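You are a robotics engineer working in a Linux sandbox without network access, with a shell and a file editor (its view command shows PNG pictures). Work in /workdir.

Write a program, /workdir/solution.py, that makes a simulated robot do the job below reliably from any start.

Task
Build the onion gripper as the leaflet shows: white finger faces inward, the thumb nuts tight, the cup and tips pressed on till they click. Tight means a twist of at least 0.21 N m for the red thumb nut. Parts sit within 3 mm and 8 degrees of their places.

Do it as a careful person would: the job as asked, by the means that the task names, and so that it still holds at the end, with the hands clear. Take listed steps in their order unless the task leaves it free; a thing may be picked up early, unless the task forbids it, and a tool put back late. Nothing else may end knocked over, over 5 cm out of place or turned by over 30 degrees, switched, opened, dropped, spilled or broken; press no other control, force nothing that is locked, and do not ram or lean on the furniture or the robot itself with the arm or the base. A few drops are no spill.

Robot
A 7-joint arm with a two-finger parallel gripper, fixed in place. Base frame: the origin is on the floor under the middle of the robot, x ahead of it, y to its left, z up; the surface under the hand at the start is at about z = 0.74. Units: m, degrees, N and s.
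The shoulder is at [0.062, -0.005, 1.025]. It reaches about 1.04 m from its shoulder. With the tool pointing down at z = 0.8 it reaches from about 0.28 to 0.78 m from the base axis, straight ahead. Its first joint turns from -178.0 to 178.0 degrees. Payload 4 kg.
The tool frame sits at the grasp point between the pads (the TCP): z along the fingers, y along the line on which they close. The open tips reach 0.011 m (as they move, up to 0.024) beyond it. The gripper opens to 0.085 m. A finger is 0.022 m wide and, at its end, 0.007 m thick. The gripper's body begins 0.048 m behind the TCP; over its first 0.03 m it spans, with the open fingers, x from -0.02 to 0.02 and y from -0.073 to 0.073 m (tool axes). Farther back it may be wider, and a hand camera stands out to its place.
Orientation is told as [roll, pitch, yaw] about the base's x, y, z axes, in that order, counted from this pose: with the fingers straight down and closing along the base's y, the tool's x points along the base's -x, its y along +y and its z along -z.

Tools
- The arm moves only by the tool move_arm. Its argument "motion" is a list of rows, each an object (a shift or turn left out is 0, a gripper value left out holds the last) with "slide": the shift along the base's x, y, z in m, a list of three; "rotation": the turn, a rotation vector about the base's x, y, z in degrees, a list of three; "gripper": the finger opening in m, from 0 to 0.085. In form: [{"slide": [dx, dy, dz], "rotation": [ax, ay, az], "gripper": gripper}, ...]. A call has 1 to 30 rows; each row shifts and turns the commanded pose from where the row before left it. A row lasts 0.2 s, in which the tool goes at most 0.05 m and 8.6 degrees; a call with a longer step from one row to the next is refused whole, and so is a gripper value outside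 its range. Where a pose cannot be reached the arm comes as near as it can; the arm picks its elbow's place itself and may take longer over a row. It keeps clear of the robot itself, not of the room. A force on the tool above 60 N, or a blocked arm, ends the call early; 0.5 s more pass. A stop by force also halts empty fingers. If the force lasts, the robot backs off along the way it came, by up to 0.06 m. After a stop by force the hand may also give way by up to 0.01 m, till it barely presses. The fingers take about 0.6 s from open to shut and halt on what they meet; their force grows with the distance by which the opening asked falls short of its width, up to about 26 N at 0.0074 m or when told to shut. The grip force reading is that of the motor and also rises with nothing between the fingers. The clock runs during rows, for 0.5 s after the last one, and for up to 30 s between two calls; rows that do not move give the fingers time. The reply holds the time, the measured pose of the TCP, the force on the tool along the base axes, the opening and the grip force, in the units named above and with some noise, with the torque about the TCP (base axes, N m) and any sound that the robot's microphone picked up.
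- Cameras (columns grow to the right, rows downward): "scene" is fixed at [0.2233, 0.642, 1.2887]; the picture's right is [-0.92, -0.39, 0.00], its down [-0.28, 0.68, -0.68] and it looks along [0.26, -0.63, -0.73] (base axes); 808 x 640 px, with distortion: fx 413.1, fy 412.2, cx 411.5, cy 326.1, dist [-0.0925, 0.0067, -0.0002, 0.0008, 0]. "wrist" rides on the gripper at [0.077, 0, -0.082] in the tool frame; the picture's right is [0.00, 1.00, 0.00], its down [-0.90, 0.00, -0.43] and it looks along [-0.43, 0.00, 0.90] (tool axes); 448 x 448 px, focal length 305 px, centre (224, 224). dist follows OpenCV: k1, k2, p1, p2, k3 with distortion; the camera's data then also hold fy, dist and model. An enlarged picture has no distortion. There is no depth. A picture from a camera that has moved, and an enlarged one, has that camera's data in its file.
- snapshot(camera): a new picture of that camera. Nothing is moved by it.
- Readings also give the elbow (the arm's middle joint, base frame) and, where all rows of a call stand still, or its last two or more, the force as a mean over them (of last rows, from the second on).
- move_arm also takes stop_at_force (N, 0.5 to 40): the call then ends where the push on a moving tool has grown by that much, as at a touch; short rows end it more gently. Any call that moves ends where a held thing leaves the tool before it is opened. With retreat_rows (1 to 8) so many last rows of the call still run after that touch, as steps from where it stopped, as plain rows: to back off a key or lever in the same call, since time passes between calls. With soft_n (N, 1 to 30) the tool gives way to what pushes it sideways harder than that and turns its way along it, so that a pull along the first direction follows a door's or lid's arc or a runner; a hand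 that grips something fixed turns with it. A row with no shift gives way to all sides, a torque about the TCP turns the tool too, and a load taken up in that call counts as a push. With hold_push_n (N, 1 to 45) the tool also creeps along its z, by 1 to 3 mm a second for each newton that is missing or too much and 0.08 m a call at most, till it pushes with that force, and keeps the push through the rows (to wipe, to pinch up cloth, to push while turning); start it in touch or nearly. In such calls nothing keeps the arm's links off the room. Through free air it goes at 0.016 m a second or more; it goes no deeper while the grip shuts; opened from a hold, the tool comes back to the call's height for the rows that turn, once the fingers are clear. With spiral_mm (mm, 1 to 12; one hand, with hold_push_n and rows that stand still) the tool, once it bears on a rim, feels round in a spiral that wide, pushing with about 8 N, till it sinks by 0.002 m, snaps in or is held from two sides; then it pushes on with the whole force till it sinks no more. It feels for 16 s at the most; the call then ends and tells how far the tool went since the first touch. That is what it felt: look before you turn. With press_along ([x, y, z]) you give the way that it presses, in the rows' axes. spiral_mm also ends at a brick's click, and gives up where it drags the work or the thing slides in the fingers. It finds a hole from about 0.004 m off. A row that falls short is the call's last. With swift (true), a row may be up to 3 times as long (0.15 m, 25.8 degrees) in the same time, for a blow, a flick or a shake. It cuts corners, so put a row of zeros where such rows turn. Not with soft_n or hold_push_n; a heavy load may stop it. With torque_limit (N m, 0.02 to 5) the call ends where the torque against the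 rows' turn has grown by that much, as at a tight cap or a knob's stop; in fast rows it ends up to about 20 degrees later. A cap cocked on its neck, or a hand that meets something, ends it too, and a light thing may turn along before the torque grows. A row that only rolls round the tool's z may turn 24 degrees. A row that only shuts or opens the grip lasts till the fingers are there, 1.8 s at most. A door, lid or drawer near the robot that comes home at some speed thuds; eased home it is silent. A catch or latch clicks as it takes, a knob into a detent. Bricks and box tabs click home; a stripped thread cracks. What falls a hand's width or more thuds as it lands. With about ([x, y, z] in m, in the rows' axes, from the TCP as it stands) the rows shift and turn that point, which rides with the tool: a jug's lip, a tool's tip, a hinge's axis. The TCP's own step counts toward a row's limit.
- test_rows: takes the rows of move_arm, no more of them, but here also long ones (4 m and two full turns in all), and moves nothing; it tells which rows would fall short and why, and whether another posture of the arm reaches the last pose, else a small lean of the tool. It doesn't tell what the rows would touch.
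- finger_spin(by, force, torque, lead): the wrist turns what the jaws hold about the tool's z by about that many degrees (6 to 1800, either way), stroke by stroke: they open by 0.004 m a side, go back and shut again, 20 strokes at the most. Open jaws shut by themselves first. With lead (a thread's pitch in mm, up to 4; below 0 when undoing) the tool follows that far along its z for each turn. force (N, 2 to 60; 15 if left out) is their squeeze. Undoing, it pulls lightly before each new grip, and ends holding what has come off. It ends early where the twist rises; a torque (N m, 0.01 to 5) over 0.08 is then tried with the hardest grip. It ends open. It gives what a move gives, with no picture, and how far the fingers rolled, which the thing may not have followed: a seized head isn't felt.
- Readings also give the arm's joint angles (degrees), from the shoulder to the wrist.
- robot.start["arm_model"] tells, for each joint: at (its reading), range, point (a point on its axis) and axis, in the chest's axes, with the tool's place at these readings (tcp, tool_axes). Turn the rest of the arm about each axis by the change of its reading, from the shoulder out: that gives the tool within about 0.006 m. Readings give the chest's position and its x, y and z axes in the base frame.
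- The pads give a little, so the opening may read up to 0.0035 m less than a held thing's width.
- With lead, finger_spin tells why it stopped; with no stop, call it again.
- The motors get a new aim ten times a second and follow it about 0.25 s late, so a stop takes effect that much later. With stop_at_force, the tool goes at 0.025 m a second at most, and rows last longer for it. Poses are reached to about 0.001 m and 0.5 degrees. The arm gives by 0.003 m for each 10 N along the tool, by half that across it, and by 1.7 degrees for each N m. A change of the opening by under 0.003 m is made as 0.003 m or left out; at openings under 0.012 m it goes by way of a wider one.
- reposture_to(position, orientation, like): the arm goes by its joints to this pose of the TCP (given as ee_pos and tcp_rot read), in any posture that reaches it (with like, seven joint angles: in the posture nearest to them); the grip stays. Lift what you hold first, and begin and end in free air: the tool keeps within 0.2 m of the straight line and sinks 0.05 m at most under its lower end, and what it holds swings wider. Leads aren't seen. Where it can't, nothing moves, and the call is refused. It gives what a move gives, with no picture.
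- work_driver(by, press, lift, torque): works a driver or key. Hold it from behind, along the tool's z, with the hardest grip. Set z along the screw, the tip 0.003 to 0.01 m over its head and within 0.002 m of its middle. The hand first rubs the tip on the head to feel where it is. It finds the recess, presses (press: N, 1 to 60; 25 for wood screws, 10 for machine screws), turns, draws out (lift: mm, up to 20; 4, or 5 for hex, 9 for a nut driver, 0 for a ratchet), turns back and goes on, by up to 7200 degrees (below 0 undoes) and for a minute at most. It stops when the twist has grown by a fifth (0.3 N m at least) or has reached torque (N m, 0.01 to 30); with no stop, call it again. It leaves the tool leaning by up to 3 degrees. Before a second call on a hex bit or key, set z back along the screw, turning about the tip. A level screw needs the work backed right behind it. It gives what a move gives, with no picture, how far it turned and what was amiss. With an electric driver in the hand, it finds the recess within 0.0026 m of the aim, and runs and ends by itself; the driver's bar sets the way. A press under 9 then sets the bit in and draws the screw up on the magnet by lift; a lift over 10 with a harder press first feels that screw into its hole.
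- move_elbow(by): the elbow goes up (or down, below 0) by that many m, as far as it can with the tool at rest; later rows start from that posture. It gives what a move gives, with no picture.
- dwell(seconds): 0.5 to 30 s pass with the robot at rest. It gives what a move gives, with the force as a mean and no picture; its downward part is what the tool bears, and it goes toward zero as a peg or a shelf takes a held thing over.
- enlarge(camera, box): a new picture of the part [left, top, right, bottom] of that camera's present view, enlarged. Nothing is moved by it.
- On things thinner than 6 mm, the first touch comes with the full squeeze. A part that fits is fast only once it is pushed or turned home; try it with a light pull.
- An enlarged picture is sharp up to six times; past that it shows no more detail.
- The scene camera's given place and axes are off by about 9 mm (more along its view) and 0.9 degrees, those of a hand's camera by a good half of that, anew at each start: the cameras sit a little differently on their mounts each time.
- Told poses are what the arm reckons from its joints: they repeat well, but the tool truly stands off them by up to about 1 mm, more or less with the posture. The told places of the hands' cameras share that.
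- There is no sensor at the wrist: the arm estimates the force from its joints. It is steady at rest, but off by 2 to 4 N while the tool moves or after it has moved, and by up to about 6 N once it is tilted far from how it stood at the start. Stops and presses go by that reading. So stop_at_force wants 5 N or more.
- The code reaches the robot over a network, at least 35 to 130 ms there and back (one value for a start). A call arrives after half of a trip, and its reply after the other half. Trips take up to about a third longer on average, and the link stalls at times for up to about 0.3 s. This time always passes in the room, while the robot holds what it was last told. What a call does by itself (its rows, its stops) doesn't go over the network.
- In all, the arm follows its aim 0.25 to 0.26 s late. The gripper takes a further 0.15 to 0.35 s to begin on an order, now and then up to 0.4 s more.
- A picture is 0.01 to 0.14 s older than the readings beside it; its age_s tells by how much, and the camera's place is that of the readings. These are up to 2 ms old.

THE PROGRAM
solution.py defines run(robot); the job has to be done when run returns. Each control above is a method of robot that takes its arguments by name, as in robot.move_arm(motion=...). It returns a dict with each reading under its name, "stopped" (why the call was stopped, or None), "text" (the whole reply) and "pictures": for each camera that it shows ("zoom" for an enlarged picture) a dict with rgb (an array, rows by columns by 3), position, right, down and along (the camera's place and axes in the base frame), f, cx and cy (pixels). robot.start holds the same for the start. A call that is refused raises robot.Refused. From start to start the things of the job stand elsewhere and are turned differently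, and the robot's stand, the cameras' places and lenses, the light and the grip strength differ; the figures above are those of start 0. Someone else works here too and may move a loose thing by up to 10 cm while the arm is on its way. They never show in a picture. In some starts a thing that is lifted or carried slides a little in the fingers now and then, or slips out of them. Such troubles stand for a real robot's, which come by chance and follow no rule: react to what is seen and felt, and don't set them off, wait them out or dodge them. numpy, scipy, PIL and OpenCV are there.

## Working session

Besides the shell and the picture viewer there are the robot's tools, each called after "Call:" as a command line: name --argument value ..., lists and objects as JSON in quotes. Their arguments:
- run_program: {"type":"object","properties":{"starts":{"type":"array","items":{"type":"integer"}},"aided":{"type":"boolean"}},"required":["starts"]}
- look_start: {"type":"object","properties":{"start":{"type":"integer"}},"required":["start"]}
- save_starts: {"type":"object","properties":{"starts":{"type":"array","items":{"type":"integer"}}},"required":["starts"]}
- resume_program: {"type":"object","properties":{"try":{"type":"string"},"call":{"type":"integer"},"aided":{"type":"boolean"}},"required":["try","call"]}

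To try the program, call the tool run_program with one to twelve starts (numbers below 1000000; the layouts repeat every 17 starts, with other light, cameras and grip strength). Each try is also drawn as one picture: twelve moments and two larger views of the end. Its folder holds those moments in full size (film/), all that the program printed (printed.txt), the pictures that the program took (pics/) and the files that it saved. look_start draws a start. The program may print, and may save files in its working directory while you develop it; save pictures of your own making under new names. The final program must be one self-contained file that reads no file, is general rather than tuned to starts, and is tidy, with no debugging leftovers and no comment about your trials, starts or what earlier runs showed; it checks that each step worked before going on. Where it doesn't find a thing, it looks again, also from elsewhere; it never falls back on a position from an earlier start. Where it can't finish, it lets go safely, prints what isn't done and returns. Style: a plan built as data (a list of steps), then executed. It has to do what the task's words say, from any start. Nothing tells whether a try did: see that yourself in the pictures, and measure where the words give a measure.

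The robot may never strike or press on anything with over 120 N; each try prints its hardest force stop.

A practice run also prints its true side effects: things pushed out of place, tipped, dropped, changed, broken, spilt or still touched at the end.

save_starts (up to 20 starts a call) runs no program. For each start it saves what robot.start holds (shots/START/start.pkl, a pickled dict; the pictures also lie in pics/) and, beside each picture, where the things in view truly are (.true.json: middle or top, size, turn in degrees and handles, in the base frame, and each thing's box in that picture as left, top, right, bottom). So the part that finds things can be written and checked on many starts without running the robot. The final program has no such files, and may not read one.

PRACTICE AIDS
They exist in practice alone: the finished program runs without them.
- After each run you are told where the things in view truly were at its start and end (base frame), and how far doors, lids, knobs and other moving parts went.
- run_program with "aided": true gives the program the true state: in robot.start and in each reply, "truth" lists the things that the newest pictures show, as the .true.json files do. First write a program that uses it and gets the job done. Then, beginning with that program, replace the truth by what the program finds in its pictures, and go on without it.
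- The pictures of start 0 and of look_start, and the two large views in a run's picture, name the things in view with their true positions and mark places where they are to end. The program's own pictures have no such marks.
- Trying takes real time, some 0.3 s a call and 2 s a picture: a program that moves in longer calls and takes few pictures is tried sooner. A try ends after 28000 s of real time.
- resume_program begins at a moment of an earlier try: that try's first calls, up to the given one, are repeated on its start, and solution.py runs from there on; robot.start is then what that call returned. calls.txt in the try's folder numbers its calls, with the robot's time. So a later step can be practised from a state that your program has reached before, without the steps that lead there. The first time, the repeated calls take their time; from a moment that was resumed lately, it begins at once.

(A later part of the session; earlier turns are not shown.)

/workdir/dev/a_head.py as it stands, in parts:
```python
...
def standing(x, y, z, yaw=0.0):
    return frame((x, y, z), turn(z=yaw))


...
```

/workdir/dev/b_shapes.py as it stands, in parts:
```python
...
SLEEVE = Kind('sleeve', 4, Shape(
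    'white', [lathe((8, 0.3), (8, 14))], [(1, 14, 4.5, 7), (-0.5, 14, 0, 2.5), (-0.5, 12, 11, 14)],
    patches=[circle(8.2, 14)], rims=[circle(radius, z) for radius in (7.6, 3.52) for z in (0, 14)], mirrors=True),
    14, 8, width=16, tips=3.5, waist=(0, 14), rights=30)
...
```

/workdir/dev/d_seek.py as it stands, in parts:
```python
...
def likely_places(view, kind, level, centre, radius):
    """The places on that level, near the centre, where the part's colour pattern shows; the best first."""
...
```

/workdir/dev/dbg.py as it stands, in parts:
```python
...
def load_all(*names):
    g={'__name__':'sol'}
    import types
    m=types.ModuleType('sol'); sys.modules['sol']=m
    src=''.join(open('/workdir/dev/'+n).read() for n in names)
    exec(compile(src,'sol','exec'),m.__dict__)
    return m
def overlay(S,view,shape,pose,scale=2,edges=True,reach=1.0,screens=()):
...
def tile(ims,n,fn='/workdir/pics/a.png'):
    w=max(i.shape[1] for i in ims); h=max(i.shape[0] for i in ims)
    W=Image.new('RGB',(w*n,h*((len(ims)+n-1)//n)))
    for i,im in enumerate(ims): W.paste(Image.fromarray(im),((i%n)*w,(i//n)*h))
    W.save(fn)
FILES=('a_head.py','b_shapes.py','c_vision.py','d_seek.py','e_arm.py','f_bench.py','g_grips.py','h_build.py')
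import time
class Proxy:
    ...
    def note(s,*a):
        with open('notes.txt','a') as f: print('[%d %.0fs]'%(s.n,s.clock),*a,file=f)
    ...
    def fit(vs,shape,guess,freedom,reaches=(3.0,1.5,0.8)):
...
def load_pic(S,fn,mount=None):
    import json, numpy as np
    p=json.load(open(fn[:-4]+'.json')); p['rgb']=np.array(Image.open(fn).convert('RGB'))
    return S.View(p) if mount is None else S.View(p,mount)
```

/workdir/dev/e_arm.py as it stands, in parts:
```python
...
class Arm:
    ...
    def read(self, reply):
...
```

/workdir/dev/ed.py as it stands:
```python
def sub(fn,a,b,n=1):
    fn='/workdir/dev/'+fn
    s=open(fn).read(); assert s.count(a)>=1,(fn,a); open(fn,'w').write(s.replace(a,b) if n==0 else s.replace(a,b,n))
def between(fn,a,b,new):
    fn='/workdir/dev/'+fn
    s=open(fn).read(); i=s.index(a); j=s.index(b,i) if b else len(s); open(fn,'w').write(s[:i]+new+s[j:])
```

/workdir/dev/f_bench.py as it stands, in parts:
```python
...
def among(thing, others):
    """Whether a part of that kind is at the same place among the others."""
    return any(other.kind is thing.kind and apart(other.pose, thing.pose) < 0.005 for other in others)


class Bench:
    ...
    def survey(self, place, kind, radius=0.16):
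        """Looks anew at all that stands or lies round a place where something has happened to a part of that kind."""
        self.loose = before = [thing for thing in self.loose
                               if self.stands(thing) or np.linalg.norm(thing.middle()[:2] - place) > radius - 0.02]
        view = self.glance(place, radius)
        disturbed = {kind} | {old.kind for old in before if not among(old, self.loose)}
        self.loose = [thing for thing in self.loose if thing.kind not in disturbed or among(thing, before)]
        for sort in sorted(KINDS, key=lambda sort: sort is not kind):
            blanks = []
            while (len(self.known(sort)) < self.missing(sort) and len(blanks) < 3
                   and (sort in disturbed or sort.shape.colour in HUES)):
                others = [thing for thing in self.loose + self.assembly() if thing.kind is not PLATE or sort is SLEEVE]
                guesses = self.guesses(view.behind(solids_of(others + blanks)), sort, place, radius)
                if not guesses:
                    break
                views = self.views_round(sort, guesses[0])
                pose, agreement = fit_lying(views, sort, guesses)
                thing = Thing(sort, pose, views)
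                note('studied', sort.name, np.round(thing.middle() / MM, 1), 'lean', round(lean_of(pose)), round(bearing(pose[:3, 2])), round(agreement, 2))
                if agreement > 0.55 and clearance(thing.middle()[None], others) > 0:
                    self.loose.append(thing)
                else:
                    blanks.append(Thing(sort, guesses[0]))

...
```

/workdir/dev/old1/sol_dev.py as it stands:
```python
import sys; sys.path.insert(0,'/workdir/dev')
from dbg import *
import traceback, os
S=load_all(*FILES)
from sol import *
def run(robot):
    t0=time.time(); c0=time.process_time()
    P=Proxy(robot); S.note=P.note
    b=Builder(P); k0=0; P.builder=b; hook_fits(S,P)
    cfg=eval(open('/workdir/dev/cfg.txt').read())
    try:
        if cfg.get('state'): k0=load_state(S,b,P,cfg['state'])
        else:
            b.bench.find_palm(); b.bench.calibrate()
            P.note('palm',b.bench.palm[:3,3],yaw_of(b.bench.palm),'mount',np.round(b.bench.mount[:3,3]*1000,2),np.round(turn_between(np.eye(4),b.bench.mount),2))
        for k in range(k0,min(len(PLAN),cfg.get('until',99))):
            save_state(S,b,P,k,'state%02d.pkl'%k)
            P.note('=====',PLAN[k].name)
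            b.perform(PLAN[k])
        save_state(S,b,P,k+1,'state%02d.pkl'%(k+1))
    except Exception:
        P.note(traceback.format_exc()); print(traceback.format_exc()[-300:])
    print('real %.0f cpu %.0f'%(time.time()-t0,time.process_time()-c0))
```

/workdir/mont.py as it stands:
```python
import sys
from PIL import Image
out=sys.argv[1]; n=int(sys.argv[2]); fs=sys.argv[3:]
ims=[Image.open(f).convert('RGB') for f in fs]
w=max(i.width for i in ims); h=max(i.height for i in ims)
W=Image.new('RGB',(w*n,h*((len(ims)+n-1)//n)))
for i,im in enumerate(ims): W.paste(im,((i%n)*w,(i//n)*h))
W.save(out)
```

```bash
cd /workdir; cat > dev/t18.py <<'E'
import sys; sys.path.insert(0,'/workdir/dev')
from dbg import *
S=load_all(*FILES)
from sol import *
st=pickle.load(open('/workdir/runs/030_start19/setback168.pkl','rb'))['bench']
ims=[]
for n in ('186','188'):
    v=load_pic(S,'/workdir/runs/030_start19/pics/%s_zoom.png'%n,st['mount']); v.rgb=v.rgb*np.float32(st['balance'])
    lvl=st['table']+0.004; c=np.array([0.805,-0.01])
    pl=likely_places(v,SLEEVE,lvl,c,0.16); print(np.round(pl,3).tolist())
    p,q=fit([v],SLEEVE.shape,standing(0.8048,-0.0089,lvl),[8,8,1,0,0,0],(5,2.5,1.5)); print(p[:3,3],q)
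    ims.append(overlay(S,v,SLEEVE.shape,p,1))
tile(ims,2)
E
python3 dev/t18.py
```

```text
[[0.809, -0.008]]
[ 0.80405884 -0.00806267  0.74361352] 0.3322884012539185
[[0.809, -0.008], [0.799, -0.001]]
[ 0.80398796 -0.00784259  0.74327566] 0.3333333333333333
```

View /workdir/pics/a.png

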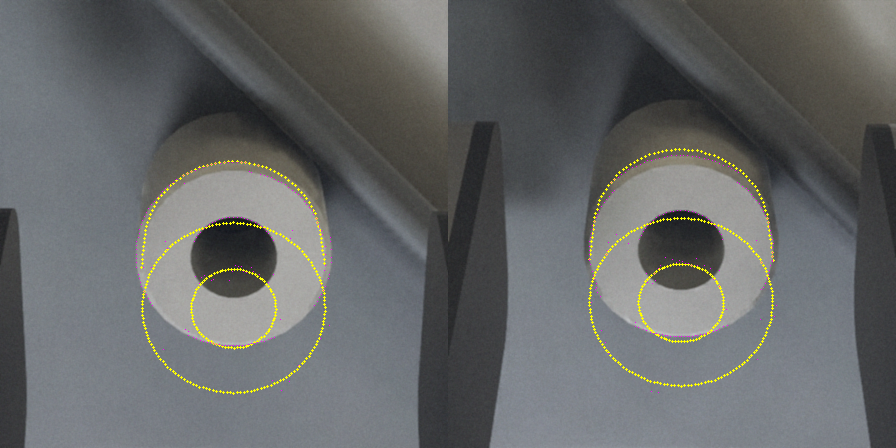

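```bash
cd /workdir; sed -i "s/('186','188')/('202','204')/" dev/t18.py; python3 dev/t18.py
```

```text
[[0.805, -0.008], [0.813, 0.087], [0.763, 0.124], [0.86, 0.122], [0.689, -0.114], [0.741, 0.129], [0.781, 0.089], [0.825, 0.087], [0.813, 0.075], [0.678, -0.061]]
[ 0.80522355 -0.00849498  0.74358612] 0.65625
[[0.805, -0.008], [0.811, 0.09], [0.76, 0.128], [0.861, 0.125], [0.813, 0.077], [0.824, 0.087], [0.651, -0.039], [0.704, -0.091], [0.728, -0.115], [0.742, -0.13]]
[ 0.8048007  -0.00813868  0.74359418] 0.84375
```

View /workdir/pics/a.png

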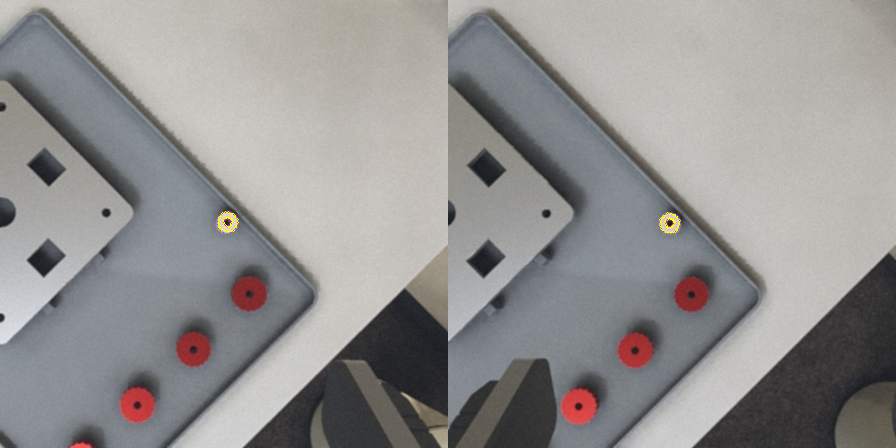

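```bash
cd /workdir; python3 - <<'E'
import sys; sys.path.insert(0,'/workdir/dev')
from ed import *
sub('f_bench.py',"if thing.kind not in disturbed or among(thing, before)]","if thing.kind not in disturbed - {SLEEVE} or among(thing, before)]")
E
cat > dev/build.py <<'E'
import re,ast,sys
sys.path.insert(0,'/workdir/dev')
from dbg import FILES
parts=[open('/workdir/dev/'+n).read().strip('\n') for n in FILES]
src='\n\n\n'.join(parts)+'\n'
src=''.join(l for l in src.splitlines(True) if not l.lstrip().startswith('note('))
assert 'note(' not in src and 'DEV' not in src
tree=ast.parse(src)
open('/workdir/dev/final.py','w').write(src)
# unused names
names={}
for n in ast.walk(tree):
    if isinstance(n,ast.Name): names.setdefault(n.id,[0,0])[isinstance(n.ctx,ast.Load)]+=1
    elif isinstance(n,ast.Attribute): names.setdefault(n.attr,[0,0])[isinstance(n.ctx,ast.Load)]+=1
    elif isinstance(n,ast.FunctionDef): names.setdefault(n.name,[0,0])[0]+=1
    elif isinstance(n,ast.Constant) and isinstance(n.value,str): names.setdefault(n.value,[0,0])[1]+=1
print('never read:',[k for k,v in names.items() if v[0] and not v[1]])
for f in ast.walk(tree):
    if isinstance(f,ast.FunctionDef):
        st={n.id for n in ast.walk(f) if isinstance(n,ast.Name) and isinstance(n.ctx,ast.Store)}|{a.arg for a in f.args.args}
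        ld={n.id for n in ast.walk(f) if isinstance(n,ast.Name) and isinstance(n.ctx,ast.Load)}
        u=st-ld-{'_','self'}
        if u: print('unused in',f.name,u)
print(len(src.splitlines()),'lines; long:',[i+1 for i,l in enumerate(src.splitlines()) if len(l)>120])
E
python3 dev/build.py; cp dev/final.py solution.py
```

```text
never read: ['__init__', '_']
unused in stand_up {'agreement'}
unused in bed_down {'step'}
unused in get_ready {'step'}
1806 lines; long: [320, 492, 554, 783, 896, 1171, 1452, 1481, 1506, 1744]
```

Call:
run_program --starts '[25,26,27,28,29,30,31,32]'

```text
start 25: the program ran to its end; ended at 1282 s after 934 calls; force stops 0; side effects: none; picture: runs/032_start25/film.png
truly, at the start (base frame, m): gripper palm middle [0.403, 0.216, 0.774], turned 128.0 degrees; bellows finger middle [0.188, 0.513, 0.791], turned -4.0 degrees; bellows finger middle [0.256, 0.477, 0.791], turned 58.0 degrees; bellows finger middle [0.351, 0.47, 0.791], turned -45.0 degrees; bellows finger middle [0.394, 0.426, 0.791], turned -45.0 degrees; spacer sleeve middle [0.551, 0.111, 0.751], turned -45.0 degrees; spacer sleeve middle [0.595, 0.067, 0.751], turned -45.0 degrees; spacer sleeve middle [0.625, 0.023, 0.751], turned -178.0 degrees; spacer sleeve middle [0.666, -0.025, 0.751], turned 124.0 degrees; suction stem middle [0.319, 0.591, 0.771], turned -54.0 degrees; clamp plate middle [0.705, 0.133, 0.761], turned -45.0 degrees; red thumb nut middle [0.511, 0.069, 0.752], turned -45.0 degrees; finger tip middle [0.286, 0.551, 0.756], turned -174.0 degrees; red thumb nut middle [0.554, 0.026, 0.752], turned -45.0 degrees; finger tip middle [0.298, 0.456, 0.756], turned -176.0 degrees; red thumb nut middle [0.598, -0.018, 0.752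], turned -45.0 degrees
truly, at the end (base frame, m): gripper palm middle [0.403, 0.215, 0.774], turned 128.0 degrees; bellows finger middle [0.434, 0.175, 0.811], turned -142.0 degrees; bellows finger middle [0.373, 0.255, 0.811], turned 38.0 degrees; bellows finger middle [0.442, 0.245, 0.811], turned -52.0 degrees; bellows finger middle [0.364, 0.185, 0.811], turned 128.0 degrees; suction stem middle [0.403, 0.215, 0.795], turned -76.0 degrees; clamp plate middle [0.403, 0.215, 0.793], turned -52.0 degrees; red thumb nut middle [0.484, 0.205, 0.804], turned -101.0 degrees; finger tip middle [0.434, 0.175, 0.862], turned 150.0 degrees; red thumb nut middle [0.393, 0.134, 0.804], turned 8.0 degrees; finger tip middle [0.442, 0.245, 0.862], turned 161.0 degrees; red thumb nut middle [0.413, 0.297, 0.804], turned 7.0 degrees; finger tip middle [0.373, 0.255, 0.862], turned -67.0 degrees; red thumb nut middle [0.322, 0.225, 0.804], turned -85.0 degrees; finger tip middle [0.364, 0.185, 0.862], turned -157.0 degrees; suction cup middle [0.403, 0.215, 0.833], turned -112.0 degrees
sleeve 1 on: the sleeve does not stand as it seemed to
The onion gripper is built.

start 26: the program ran to its end; ended at 1329 s after 998 calls; force stops 0; side effects: none; picture: runs/032_start26/film.png
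truly, at the start (base frame, m): gripper palm middle [0.537, 0.247, 0.774], turned -27.0 degrees; bellows finger middle [0.283, 0.491, 0.791], turned 100.0 degrees; bellows finger middle [0.383, 0.522, 0.791], turned -46.0 degrees; bellows finger middle [0.426, 0.477, 0.791], turned -46.0 degrees; bellows finger middle [0.468, 0.432, 0.791], turned -46.0 degrees; spacer sleeve middle [0.622, 0.111, 0.751], turned -45.0 degrees; spacer sleeve middle [0.666, 0.067, 0.751], turned -45.0 degrees; spacer sleeve middle [0.71, 0.007, 0.751], turned -134.0 degrees; spacer sleeve middle [0.752, -0.007, 0.751], turned -165.0 degrees; suction stem middle [0.338, 0.462, 0.775], turned 65.0 degrees; clamp plate middle [0.776, 0.133, 0.761], turned -45.0 degrees; red thumb nut middle [0.581, 0.07, 0.752], turned -45.0 degrees; finger tip middle [0.239, 0.471, 0.756], turned -46.0 degrees; red thumb nut middle [0.625, 0.026, 0.752], turned -45.0 degrees; finger tip middle [0.319, 0.548, 0.756], turned 10.0 degrees; red thumb nut middle [0.669, -0.018, 0.752], turned -45.0 degrees
truly, at the end (base frame, m): gripper palm middle [0.536, 0.247, 0.774], turned -27.0 degrees; bellows finger middle [0.492, 0.27, 0.811], turned 63.0 degrees; bellows finger middle [0.514, 0.203, 0.811], turned 151.0 degrees; bellows finger middle [0.56, 0.292, 0.811], turned -27.0 degrees; bellows finger middle [0.581, 0.224, 0.811], turned -118.0 degrees; suction stem middle [0.536, 0.247, 0.795], turned 82.0 degrees; clamp plate middle [0.536, 0.247, 0.793], turned 63.0 degrees; red thumb nut middle [0.561, 0.169, 0.804], turned 8.0 degrees; finger tip middle [0.514, 0.203, 0.862], turned -148.0 degrees; red thumb nut middle [0.458, 0.223, 0.804], turned -66.0 degrees; finger tip middle [0.492, 0.27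, 0.862], turned 12.0 degrees; red thumb nut middle [0.615, 0.272, 0.804], turned -60.0 degrees; finger tip middle [0.56, 0.291, 0.862], turned -134.0 degrees; red thumb nut middle [0.512, 0.325, 0.804], turned 25.0 degrees; finger tip middle [0.581, 0.224, 0.862], turned -29.0 degrees; suction cup middle [0.536, 0.247, 0.833], turned -91.0 degrees
stem in: the stem is no longer where it was seen
The onion gripper is built.

start 27: the program ran to its end; ended at 1301 s after 976 calls; force stops 0; side effects: none; picture: runs/032_start27/film.png
truly, at the start (base frame, m): gripper palm middle [0.548, 0.135, 0.774], turned 37.0 degrees; bellows finger middle [0.445, 0.473, 0.787], turned -28.0 degrees; bellows finger middle [0.392, 0.398, 0.791], turned -164.0 degrees; bellows finger middle [0.457, 0.364, 0.791], turned -45.0 degrees; bellows finger middle [0.5, 0.32, 0.791], turned -45.0 degrees; spacer sleeve middle [0.658, 0.005, 0.751], turned -45.0 degrees; spacer sleeve middle [0.701, -0.039, 0.751], turned -45.0 degrees; spacer sleeve middle [0.804, -0.153, 0.751], turned 88.0 degrees; spacer sleeve middle [0.711, -0.075, 0.751], turned -150.0 degrees; suction stem middle [0.315, 0.373, 0.775], turned -4.0 degrees; clamp plate middle [0.811, 0.026, 0.761], turned -45.0 degrees; red thumb nut middle [0.617, -0.037, 0.752], turned -45.0 degrees; finger tip middle [0.27, 0.352, 0.756], turned -45.0 degrees; red thumb nut middle [0.66, -0.08, 0.752], turned -45.0 degrees; finger tip middle [0.365, 0.332, 0.756], turned 95.0 degrees; red thumb nut middle [0.704, -0.124, 0.752], turned -45.0 degrees
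truly, at the end (base frame, m): gripper palm middle [0.546, 0.135, 0.774], turned 37.0 degrees; bellows finger middle [0.576, 0.095, 0.811], turned -143.0 degrees; bellows finger middle [0.516, 0.176, 0.811], turned 36.0 degrees; bellows finger middle [0.586, 0.165, 0.811], turned -53.0 degrees; bellows finger middle [0.506, 0.106, 0.811], turned 127.0 degrees; suction stem middle [0.545, 0.135, 0.795], turned -42.0 degrees; clamp plate middle [0.546, 0.136, 0.793], turned 37.0 degrees; red thumb nut middle [0.558, 0.217, 0.804], turned -2.0 degrees; finger tip middle [0.586, 0.165, 0.862], turned -159.0 degrees; red thumb nut middle [0.465, 0.147, 0.804], turned -74.0 degrees; finger tip middle [0.516, 0.176, 0.862], turned 86.0 degrees; red thumb nut middle [0.534, 0.054, 0.804], turned 17.0 degrees; finger tip middle [0.576, 0.096, 0.862], turned -54.0 degrees; red thumb nut middle [0.627, 0.123, 0.804], turned -73.0 degrees; finger tip middle [0.506, 0.106, 0.862], turned -129.0 degrees; suction cup middle [0.545, 0.135, 0.833], turned -99.0 degrees
finger 4 in: the finger does not sit in its place
The onion gripper is built.

start 28: the program ran to its end; ended at 1268 s after 903 calls; force stops 0; side effects: none; picture: runs/032_start28/film.png
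truly, at the start (base frame, m): gripper palm middle [0.59, 0.249, 0.774], turned -21.0 degrees; bellows finger middle [0.39, 0.55, 0.791], turned 0.0 degrees; bellows finger middle [0.433, 0.526, 0.791], turned -45.0 degrees; bellows finger middle [0.492, 0.47, 0.791], turned -45.0 degrees; bellows finger middle [0.536, 0.426, 0.791], turned -45.0 degrees; spacer sleeve middle [0.693, 0.111, 0.751], turned -45.0 degrees; spacer sleeve middle [0.737, 0.067, 0.751], turned -45.0 degrees; spacer sleeve middle [0.781, 0.023, 0.751], turned -45.0 degrees; spacer sleeve middle [0.856, -0.032, 0.751], turned 94.0 degrees; suction stem middle [0.384, 0.476, 0.775], turned -45.0 degrees; clamp plate middle [0.846, 0.133, 0.761], turned -45.0 degrees; red thumb nut middle [0.652, 0.07, 0.752], turned -45.0 degrees; finger tip middle [0.336, 0.498, 0.756], turned 24.0 degrees; red thumb nut middle [0.696, 0.026, 0.752], turned -45.0 degrees; finger tip middle [0.379, 0.417, 0.756], turned -153.0 degrees; red thumb nut middle [0.74, -0.018, 0.752], turned -45.0 degrees
truly, at the end (base frame, m): gripper palm middle [0.588, 0.249, 0.774], turned -22.0 degrees; bellows finger middle [0.541, 0.268, 0.811], turned 69.0 degrees; bellows finger middle [0.57, 0.203, 0.811], turned 159.0 degrees; bellows finger middle [0.635, 0.231, 0.811], turned -112.0 degrees; bellows finger middle [0.606, 0.295, 0.811], turned -21.0 degrees; suction stem middle [0.587, 0.249, 0.795], turned -81.0 degrees; clamp plate middle [0.588, 0.249, 0.793], turned -22.0 degrees; red thumb nut middle [0.555, 0.324, 0.804], turned 24.0 degrees; finger tip middle [0.635, 0.231, 0.862], turned 33.0 degrees; red thumb nut middle [0.513, 0.216, 0.804], turned -60.0 degrees; finger tip middle [0.541, 0.268,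 0.862], turned -145.0 degrees; red thumb nut middle [0.663, 0.282, 0.804], turned -55.0 degrees; finger tip middle [0.57, 0.203, 0.862], turned -111.0 degrees; red thumb nut middle [0.621, 0.174, 0.804], turned 32.0 degrees; finger tip middle [0.606, 0.295, 0.862], turned -112.0 degrees; suction cup middle [0.587, 0.249, 0.833], turned -67.0 degrees
The onion gripper is built.

start 29: the program ran to its end; ended at 1213 s after 917 calls; force stops 0; side effects: none; picture: runs/032_start29/film.png
truly, at the start (base frame, m): gripper palm middle [0.461, 0.28, 0.774], turned 146.0 degrees; bellows finger middle [0.292, 0.586, 0.791], turned 1.0 degrees; bellows finger middle [0.406, 0.605, 0.791], turned -57.0 degrees; bellows finger middle [0.421, 0.54, 0.791], turned -45.0 degrees; bellows finger middle [0.465, 0.497, 0.791], turned -45.0 degrees; spacer sleeve middle [0.611, 0.168, 0.751], turned -44.0 degrees; spacer sleeve middle [0.656, 0.125, 0.751], turned -44.0 degrees; spacer sleeve middle [0.678, 0.08, 0.751], turned 132.0 degrees; spacer sleeve middle [0.746, 0.04, 0.751], turned -44.0 degrees; suction stem middle [0.31, 0.52, 0.775], turned 170.0 degrees; clamp plate middle [0.764, 0.194, 0.761], turned -44.0 degrees; red thumb nut middle [0.571, 0.126, 0.752], turned -44.0 degrees; finger tip middle [0.361, 0.696, 0.752], turned -86.0 degrees; red thumb nut middle [0.616, 0.083, 0.752], turned -44.0 degrees; finger tip middle [0.314, 0.641, 0.756], turned -13.0 degrees; red thumb nut middle [0.661, 0.04, 0.752], turned -44.0 degrees
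truly, at the end (base frame, m): gripper palm middle [0.46, 0.28, 0.774], turned 145.0 degrees; bellows finger middle [0.42, 0.308, 0.811], turned 55.0 degrees; bellows finger middle [0.432, 0.239, 0.811], turned 145.0 degrees; bellows finger middle [0.502, 0.252, 0.811], turned -125.0 degrees; bellows finger middle [0.489, 0.321, 0.811], turned -35.0 degrees; suction stem middle [0.46, 0.28, 0.795], turned 150.0 degrees; clamp plate middle [0.461, 0.28, 0.793], turned 56.0 degrees; red thumb nut middle [0.38, 0.265, 0.804], turned -80.0 degrees; finger tip middle [0.432, 0.239, 0.862], turned -177.0 degrees; red thumb nut middle [0.475, 0.199, 0.804], turned 6.0 degrees; finger tip middle [0.42, 0.308, 0.862], turned -32.0 degrees; red thumb nut middle [0.446, 0.361, 0.804], turned 23.0 degrees; finger tip middle [0.502, 0.252, 0.862], turned -50.0 degrees; red thumb nut middle [0.541, 0.295, 0.804], turned -66.0 degrees; finger tip middle [0.489, 0.321, 0.862], turned -125.0 degrees; suction cup middle [0.46, 0.28, 0.833], turned -94.0 degrees
sleeve 2 on: the sleeve does not stand as it seemed to
The onion gripper is built.

start 30: the program ran to its end; ended at 1208 s after 926 calls; force stops 0; side effects: none; picture: runs/032_start30/film.png
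truly, at the start (base frame, m): gripper palm middle [0.473, 0.26, 0.774], turned -165.0 degrees; bellows finger middle [0.302, 0.523, 0.791], turned 126.0 degrees; bellows finger middle [0.215, 0.545, 0.791], turned 45.0 degrees; bellows finger middle [0.347, 0.486, 0.791], turned -47.0 degrees; bellows finger middle [0.389, 0.441, 0.791], turned -47.0 degrees; spacer sleeve middle [0.552, 0.11, 0.751], turned -45.0 degrees; spacer sleeve middle [0.595, 0.066, 0.751], turned -45.0 degrees; spacer sleeve middle [0.639, 0.023, 0.751], turned -45.0 degrees; spacer sleeve middle [0.681, -0.046, 0.751], turned -133.0 degrees; suction stem middle [0.239, 0.496, 0.775], turned -47.0 degrees; clamp plate middle [0.705, 0.132, 0.761], turned -45.0 degrees; red thumb nut middle [0.511, 0.069, 0.752], turned -45.0 degrees; finger tip middle [0.266, 0.457, 0.756], turned 67.0 degrees; red thumb nut middle [0.554, 0.025, 0.752], turned -45.0 degrees; finger tip middle [0.19, 0.483, 0.756], turned -37.0 degrees; red thumb nut middle [0.598, -0.018, 0.752], turned -45.0 degrees
truly, at the end (base frame, m): gripper palm middle [0.472, 0.26, 0.774], turned -166.0 degrees; bellows finger middle [0.424, 0.247, 0.811], turned 104.0 degrees; bellows finger middle [0.46, 0.308, 0.811], turned 14.0 degrees; bellows finger middle [0.52, 0.272, 0.811], turned -76.0 degrees; bellows finger middle [0.485, 0.212, 0.811], turned -166.0 degrees; suction stem middle [0.472, 0.26, 0.795], turned -107.0 degrees; clamp plate middle [0.472, 0.26, 0.793], turned -76.0 degrees; red thumb nut middle [0.543, 0.218, 0.804], turned -135.0 degrees; finger tip middle [0.485, 0.212, 0.862], turned 21.0 degrees; red thumb nut middle [0.43, 0.19, 0.804], turned -24.0 degrees; finger tip middle [0.52, 0.272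, 0.862], turned -8.0 degrees; red thumb nut middle [0.514, 0.331, 0.804], turned -25.0 degrees; finger tip middle [0.424, 0.247, 0.862], turned -3.0 degrees; red thumb nut middle [0.402, 0.302, 0.804], turned -109.0 degrees; finger tip middle [0.46, 0.308, 0.862], turned -93.0 degrees; suction cup middle [0.472, 0.26, 0.833], turned -78.0 degrees
sleeve 1 on: the sleeve does not stand as it seemed to
The onion gripper is built.

start 31: the program ran to its end; ended at 1287 s after 1005 calls; force stops 0; side effects: none; picture: runs/032_start31/film.png
truly, at the start (base frame, m): gripper palm middle [0.458, -0.229, 0.774], turned -98.0 degrees; bellows finger middle [0.572, 0.104, 0.791], turned -80.0 degrees; bellows finger middle [0.545, 0.053, 0.791], turned -90.0 degrees; bellows finger middle [0.545, -0.009, 0.791], turned -90.0 degrees; bellows finger middle [0.544, -0.071, 0.791], turned -90.0 degrees; spacer sleeve middle [0.418, -0.412, 0.751], turned -90.0 degrees; spacer sleeve middle [0.418, -0.474, 0.751], turned -90.0 degrees; spacer sleeve middle [0.418, -0.536, 0.751], turned -90.0 degrees; spacer sleeve middle [0.425, -0.627, 0.751], turned 99.0 degrees; suction stem middle [0.47, 0.127, 0.775], turned -143.0 degrees; clamp plate middle [0.542, -0.505, 0.761], turned -90.0 degrees; red thumb nut middle [0.36, -0.412, 0.752], turned -90.0 degrees; finger tip middle [0.396, 0.055, 0.756], turned 177.0 degrees; red thumb nut middle [0.36, -0.474, 0.752], turned -90.0 degrees; finger tip middle [0.463, 0.067, 0.756], turned 111.0 degrees; red thumb nut middle [0.36, -0.536, 0.752], turned -90.0 degrees
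truly, at the end (base frame, m): gripper palm middle [0.458, -0.228, 0.774], turned -98.0 degrees; bellows finger middle [0.451, -0.278, 0.811], turned 172.0 degrees; bellows finger middle [0.409, -0.221, 0.811], turned 82.0 degrees; bellows finger middle [0.507, -0.235, 0.811], turned -98.0 degrees; bellows finger middle [0.465, -0.178, 0.811], turned -8.0 degrees; suction stem middle [0.457, -0.227, 0.795], turned 178.0 degrees; clamp plate middle [0.458, -0.228, 0.793], turned -8.0 degrees; red thumb nut middle [0.507, -0.294, 0.804], turned -103.0 degrees; finger tip middle [0.451, -0.278, 0.862], turned 153.0 degrees; red thumb nut middle [0.392, -0.277, 0.804], turned -15.0 degrees; finger tip middle [0.409, -0.221, 0.862], turned 13.0 degrees; red thumb nut middle [0.523, -0.179, 0.804], turned -12.0 degrees; finger tip middle [0.507, -0.235, 0.862], turned 171.0 degrees; red thumb nut middle [0.408, -0.162, 0.804], turned -116.0 degrees; finger tip middle [0.465, -0.178, 0.862], turned -84.0 degrees; suction cup middle [0.457, -0.227, 0.833], turned -144.0 degrees
tip 3 on: the tip does not stand as it seemed to
The onion gripper is built.

start 32: the program ran to its end; ended at 1288 s after 944 calls; force stops 0; side effects: none; picture: runs/032_start32/film.png
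truly, at the start (base frame, m): gripper palm middle [0.605, 0.17, 0.774], turned -147.0 degrees; bellows finger middle [0.386, 0.403, 0.791], turned 148.0 degrees; bellows finger middle [0.484, 0.5, 0.791], turned -40.0 degrees; bellows finger middle [0.531, 0.461, 0.791], turned -40.0 degrees; bellows finger middle [0.579, 0.421, 0.791], turned -40.0 degrees; spacer sleeve middle [0.728, 0.075, 0.751], turned -45.0 degrees; spacer sleeve middle [0.772, 0.031, 0.751], turned -45.0 degrees; spacer sleeve middle [0.796, -0.005, 0.751], turned -92.0 degrees; spacer sleeve middle [0.837, -0.049, 0.751], turned -116.0 degrees; suction stem middle [0.443, 0.432, 0.775], turned -125.0 degrees; clamp plate middle [0.882, 0.097, 0.761], turned -45.0 degrees; red thumb nut middle [0.687, 0.034, 0.752], turned -45.0 degrees; finger tip middle [0.435, 0.54, 0.756], turned -129.0 degrees; red thumb nut middle [0.731, -0.01, 0.752], turned -45.0 degrees; finger tip middle [0.398, 0.507, 0.756], turned 0.0 degrees; red thumb nut middle [0.775, -0.053, 0.752], turned -45.0 degrees
truly, at the end (base frame, m): gripper palm middle [0.605, 0.169, 0.774], turned -147.0 degrees; bellows finger middle [0.578, 0.211, 0.811], turned 32.0 degrees; bellows finger middle [0.647, 0.196, 0.811], turned -57.0 degrees; bellows finger middle [0.563, 0.142, 0.811], turned 123.0 degrees; bellows finger middle [0.632, 0.127, 0.811], turned -148.0 degrees; suction stem middle [0.604, 0.168, 0.795], turned -152.0 degrees; clamp plate middle [0.604, 0.17, 0.793], turned 33.0 degrees; red thumb nut middle [0.587, 0.089, 0.804], turned 0.0 degrees; finger tip middle [0.563, 0.142, 0.862], turned 113.0 degrees; red thumb nut middle [0.622, 0.249, 0.804], turned -8.0 degrees; finger tip middle [0.578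, 0.211, 0.862], turned -28.0 degrees; red thumb nut middle [0.524, 0.186, 0.804], turned -97.0 degrees; finger tip middle [0.647, 0.196, 0.862], turned -142.0 degrees; red thumb nut middle [0.685, 0.152, 0.804], turned 67.0 degrees; finger tip middle [0.632, 0.127, 0.862], turned -37.0 degrees; suction cup middle [0.604, 0.168, 0.833], turned -97.0 degrees
The onion gripper is built.
```

View /workdir/runs/032_start27/film.png

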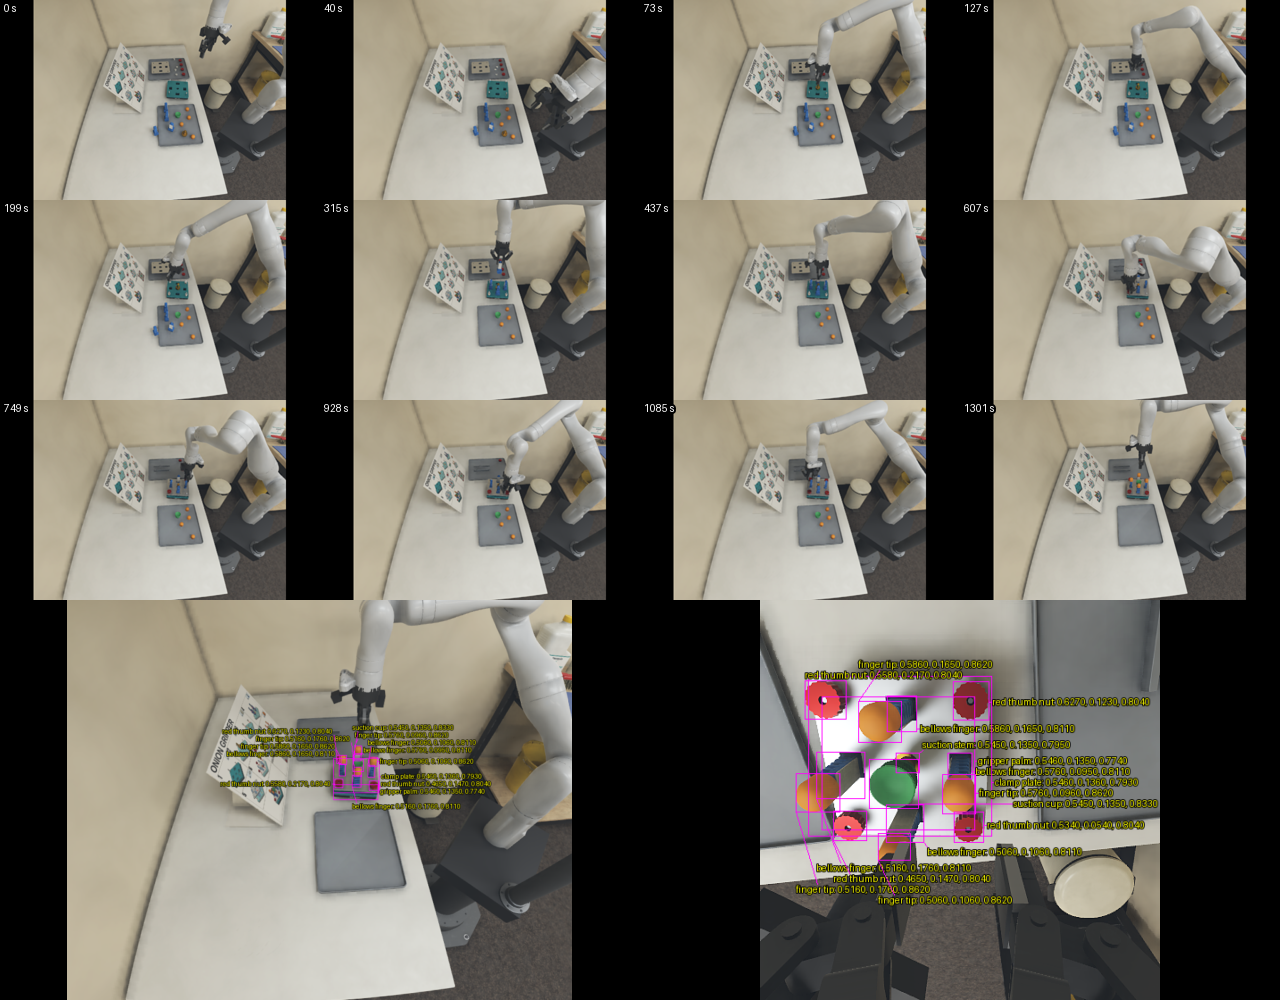

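```bash
cd /workdir; cat > dev/plist.py <<'E'
import sys,glob,json,os
for fn in sorted(glob.glob('/workdir/runs/%s/pics/*.json'%sys.argv[1]),key=lambda f:int(os.path.basename(f).split('_')[0])):
    n=int(os.path.basename(fn).split('_')[0])
    if 'true' in fn or not int(sys.argv[2])<=n<=int(sys.argv[3]): continue
    d=json.load(open(fn)); print(os.path.basename(fn)[:-5],[round(v,2) for v in d['position']],round(d['f']),end='; ')
E
python3 dev/plist.py 032_start27 280 420; cat runs/032_start27/printed.txt
```

```text
281_zoom [0.55, 0.04, 0.97] 673; 282_wrist [0.55, 0.04, 0.97] 305; 289_zoom [0.56, 0.04, 0.98] 1034; 292_wrist [0.48, 0.54, 1.05] 305; 293_zoom [0.48, 0.54, 1.05] 1797; 296_zoom [0.48, 0.54, 0.95] 1050; 298_zoom [0.48, 0.54, 0.91] 697; 301_zoom [0.48, 0.54, 0.91] 690; 305_wrist [0.62, 0.03, 1.05] 305; 308_zoom [0.62, 0.03, 0.97] 693; 309_wrist [0.62, 0.03, 0.97] 305; 316_zoom [0.63, 0.03, 0.98] 1075; 320_zoom [0.56, 0.23, 1.14] 1517; 322_zoom [0.44, 0.07, 1.14] 1517; 324_zoom [0.6, -0.05, 1.14] 1534; 328_zoom [0.55, 0.0, 1.14] 484; 330_zoom [0.54, -0.1, 1.14] 486; 333_zoom [0.56, 0.23, 1.14] 1452; 336_zoom [0.44, 0.06, 1.14] 1422; 339_zoom [0.6, -0.05, 1.14] 1484; 341_zoom [0.55, 0.09, 1.14] 325; 349_zoom [0.64, 0.14, 0.97] 948; 364_zoom [0.65, 0.03, 1.14] 481; 367_zoom [0.65, -0.07, 1.14] 484; 370_zoom [0.68, 0.12, 1.14] 1750; 373_zoom [0.54, -0.02, 1.14] 1707; 376_zoom [0.67, -0.16, 1.14] 1750; 379_wrist [0.76, -0.02, 1.05] 305; 380_zoom [0.76, -0.02, 1.05] 1797; 383_zoom [0.75, -0.02, 0.95] 1011; 385_zoom [0.76, -0.02, 0.91] 686; 390_zoom [0.75, -0.02, 0.91] 676; 393_wrist [0.64, 0.14, 1.05] 305; 396_zoom [0.64, 0.14, 0.97] 676; 397_wrist [0.64, 0.14, 0.97] 305; 407_zoom [0.64, 0.14, 0.97] 1011; 410_wrist [0.81, -0.06, 0.99] 305; 411_zoom [0.82, -0.06,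 0.99] 574; 414_zoom [0.83, -0.06, 0.88] 305; 420_zoom [0.83, -0.06, 0.85] 305; finger 4 in: the finger does not sit in its place
The onion gripper is built.
```

```bash
cd /workdir/runs/032_start27/pics; python3 /workdir/mont.py /workdir/pics/a.png 4 301_zoom.png 308_zoom.png 316_zoom.png 322_zoom.png 341_zoom.png 349_zoom.png 364_zoom.png 373_zoom.png; sed -n '262,330p' ../calls.txt | tr '\n' ';' | sed 's/ s move_arm//g'
```

```text
262 305.0 s enlarge;263 307.8;264 307.8 s enlarge;265 308.6;266 309.8;267 309.8 s enlarge;268 310.8;269 315.4;270 315.4 s snapshot;271 316.2;272 317.8;273 317.8 s enlarge;274 317.9 s snapshot;275 318.9;276 319.6;277 321.3;278 327.9;279 329.1;280 330.6;281 330.7 s enlarge;282 332.5;283 335.0;284 335.1 s enlarge;285 337.3;286 337.3 s enlarge;287 339.6;288 339.7 s enlarge;289 340.5;290 341.2;291 342.5;292 342.7 s enlarge;293 344.8;294 344.8 s enlarge;295 351.4;296 351.4 s enlarge;297 352.2;298 354.1;299 354.2 s enlarge;300 355.0;301 357.7;302 357.7 s enlarge;303 363.7;304 363.7 s enlarge;305 366.6;306 367.3;307 368.1;308 368.8;309 369.5;310 370.3;311 370.3 s enlarge;312 371.9;313 372.7;314 373.4;315 374.2;316 377.1;317 378.2;318 380.0;319 383.8;320 386.9;321 388.1;322 389.6;323 391.7;324 393.3;325 393.4 s enlarge;326 394.7;327 396.1;328 396.1 s enlarge;329 400.8;330 402.6;
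```

View /workdir/pics/a.png

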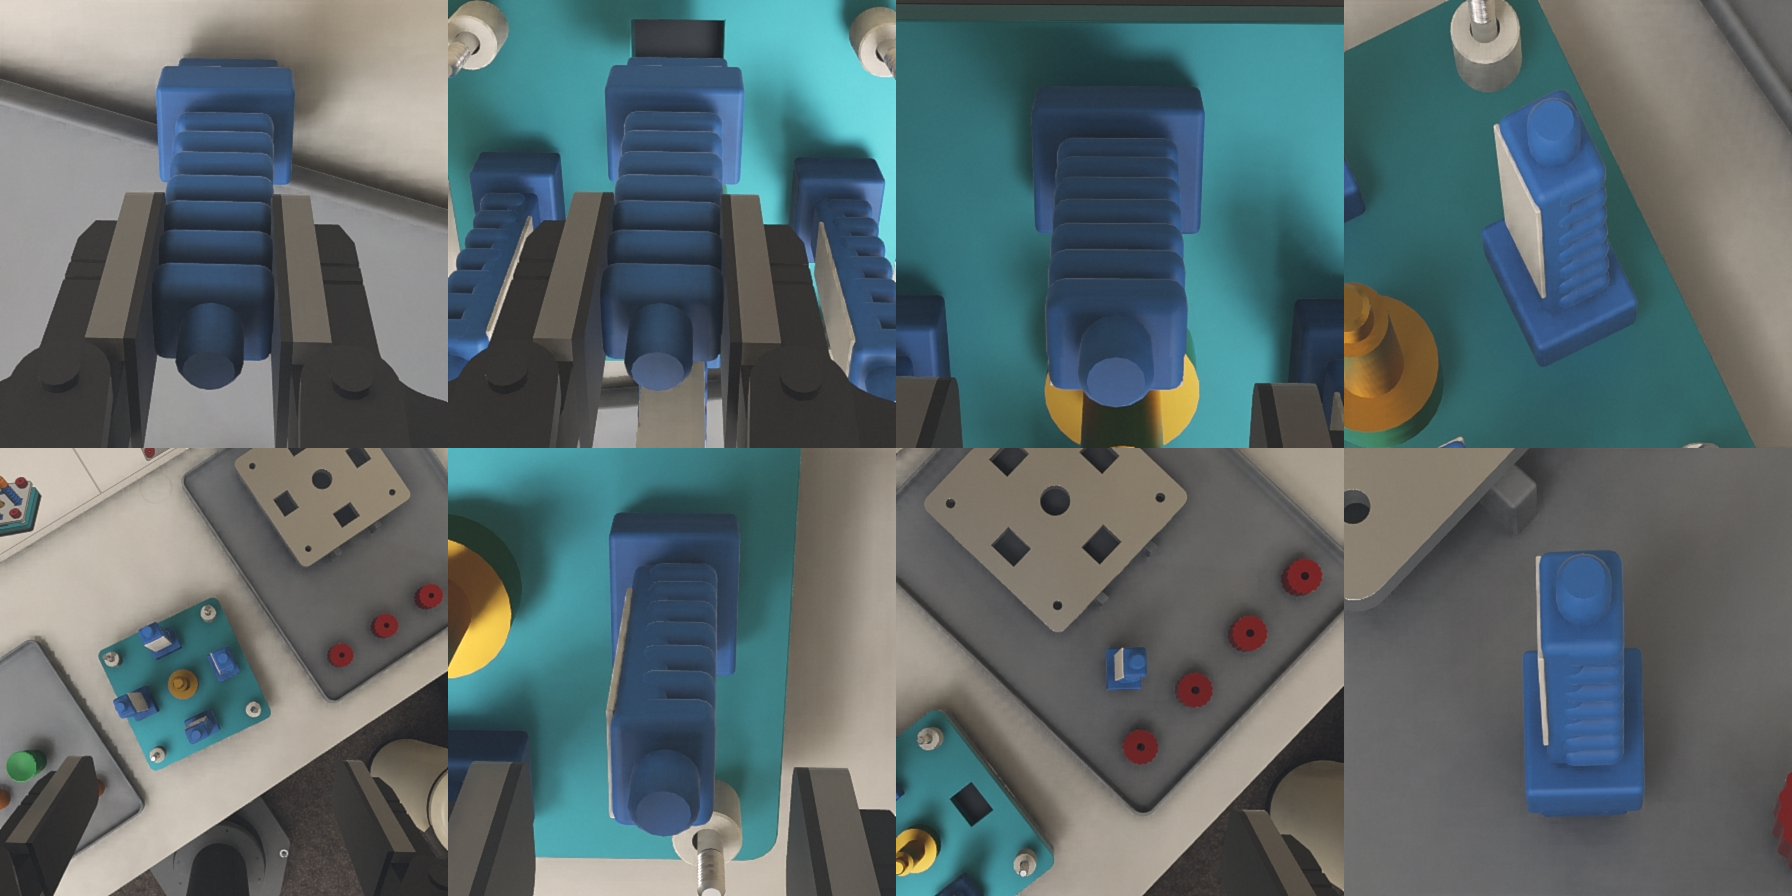

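```bash
cd /workdir; echo "{'until':10}" > dev/cfg.txt; cp dev/sol_dev.py solution.py
```

```text
(no output)
```

Call:
run_program --starts '[27]'

```text
start 27: the program ran to its end; ended at 444 s after 360 calls; force stops 0; side effects: none; picture: runs/033_start27/film.png
truly, at the start (base frame, m): gripper palm middle [0.548, 0.135, 0.774], turned 37.0 degrees; bellows finger middle [0.445, 0.473, 0.787], turned -28.0 degrees; bellows finger middle [0.392, 0.398, 0.791], turned -164.0 degrees; bellows finger middle [0.457, 0.364, 0.791], turned -45.0 degrees; bellows finger middle [0.5, 0.32, 0.791], turned -45.0 degrees; spacer sleeve middle [0.658, 0.005, 0.751], turned -45.0 degrees; spacer sleeve middle [0.701, -0.039, 0.751], turned -45.0 degrees; spacer sleeve middle [0.804, -0.153, 0.751], turned 88.0 degrees; spacer sleeve middle [0.711, -0.075, 0.751], turned -150.0 degrees; suction stem middle [0.315, 0.373, 0.775], turned -4.0 degrees; clamp plate middle [0.811, 0.026, 0.761], turned -45.0 degrees; red thumb nut middle [0.617, -0.037, 0.752], turned -45.0 degrees; finger tip middle [0.27, 0.352, 0.756], turned -45.0 degrees; red thumb nut middle [0.66, -0.08, 0.752], turned -45.0 degrees; finger tip middle [0.365, 0.332, 0.756], turned 95.0 degrees; red thumb nut middle [0.704, -0.124, 0.752], turned -45.0 degrees
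truly, at the end (base frame, m): gripper palm middle [0.548, 0.135, 0.774], turned 37.0 degrees; bellows finger middle [0.578, 0.095, 0.811], turned -143.0 degrees; bellows finger middle [0.518, 0.175, 0.811], turned 37.0 degrees; bellows finger middle [0.588, 0.165, 0.811], turned -53.0 degrees; bellows finger middle [0.507, 0.105, 0.811], turned 127.0 degrees; spacer sleeve middle [0.56, 0.216, 0.783], turned -24.0 degrees; spacer sleeve middle [0.467, 0.147, 0.783], turned 21.0 degrees; spacer sleeve middle [0.629, 0.124, 0.783], turned 112.0 degrees; spacer sleeve middle [0.536, 0.054, 0.783], turned 167.0 degrees; suction stem middle [0.547, 0.135, 0.795], turned -42.0 degrees; clamp plate middle [0.811, 0.026, 0.761], turned -45.0 degrees; red thumb nut middle [0.617, -0.037, 0.752], turned -45.0 degrees; finger tip middle [0.27, 0.352, 0.756], turned -45.0 degrees; red thumb nut middle [0.66, -0.08, 0.752], turned -45.0 degrees; finger tip middle [0.365, 0.332, 0.756], turned 95.0 degrees; finger tip middle [0.358, 0.265, 0.756], turned -45.0 degrees
finger 4 in: the finger does not sit in its place
real 312 cpu 56
```

```bash
cd /workdir; cp dev/final.py solution.py; sed -n '/finger 4 in/,$p' runs/033_start27/notes.txt | cut -c1-200 | head -50
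```

```text
[251 298s] ===== finger 4 in
[255 302s] watch A finger [445.8 473.3 743.8] -27.9 single [-0.3 -0.5 -2.5] 1.0
[258 306s] watch B finger [445.4 472.8 740.5] -27.9 single [-1.   1.3  0.7] 0.98
[260 309s] watch C finger [445.3 472.8 740.9] -27.7 single [-0.3 -0.3 -0.3] 0.91
[266 314s] gripped finger 0.0204 45.0 lean 0.4
[267 314s] held finger [ 0.1   0.29  0.    0.   -0.   -0.34] 0.83 0.0204
[270 319s] palm [ 0.03 -0.94 -0.22] -0.06 0.99
[273 322s] held finger [-0.01  0.07 -0.38  0.74  0.    0.01] 0.89 0.0204
[274 322s] palm [ 1.8  -1.41 -0.07] 0.09 0.77
[275 323s] settled [-0.05  0.35 14.82] [-0.16  0.14 -0.21]
[276 324s] down [ 0.16 -0.12 12.37] [-1.2 -0.9  1.3] True
[277 331s] felt [-1.37  2.72  0.27] [-1.2  0.1  0.5] stopped in row 3: it sank and bears again, or is held from two sides; the commanded pose is now the measured one
[280 334s] confirm finger [-0.35 -0.18 -0.19] 0.8 0.48
[288 342s] confirm finger [-0.2  -0.67  0.88] 0.3 0.3
[288 342s] SETBACK finger 4 in the finger does not sit in its place [ 0.571 -0.052  1.033]
[288 342s] STATE setback288.pkl call 288
[295 348s] guess finger 0.91 [0.581 0.107 0.744]
[302 363s] studied finger [577.9  94.6 813.3] lean 0 0 0.61
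[305 371s] stand up finger [0.578 0.095 0.813] lean 0 cost -28.0 hold 7.0 tool 0 206 -> [ 0.678 -0.005  0.744] 0 0 181
[308 374s] refit [-0.4  0.6 -0.3] 0.56
[315 382s] gripped finger 0.0164 45.0 lean 0.2
[325 400s] guess finger 0.93 [ 0.679 -0.002  0.744]
[333 412s] studied finger [678.2  -6.8 790. ] lean 0 0 0.67
[336 420s] watch A finger [677.2  -5.9 743. ] -180.0 single [ 0.2 -0.   0.6] 0.99
[339 423s] watch B finger [677.4  -5.8 744.2] -180.0 single [-0.3  0.1  0.5] 0.98
[341 426s] watch C finger [677.6  -5.7 745.2] -179.8 single [-0.4  0.3 -0.5] 0.98
[346 430s] gripped finger 0.016 45.2 lean 0.4
[347 430s] held finger [-0.47 -0.78  0.   -0.   -0.    0.59] 0.91 0.016
[350 434s] palm [-1.95  2.45 -0.02] -0.09 0.93
[353 436s] held finger [ 0.24 -0.24 -0.98 -0.    0.5  -0.51] 0.82 0.016
[354 436s] palm [-0.28  0.07 -0.59] 0.23 0.96
[355 438s] settled [-0.09  0.   14.78] [ 0.08  0.06 -0.14]
[356 440s] down [-0.08  0.23  0.34] [-0.5 -0.3  1.8] True
[359 443s] confirm finger [ 0.06 -0.24 -0.34] -0.3 0.81
[360 444s] STATE state10.pkl call 360
```

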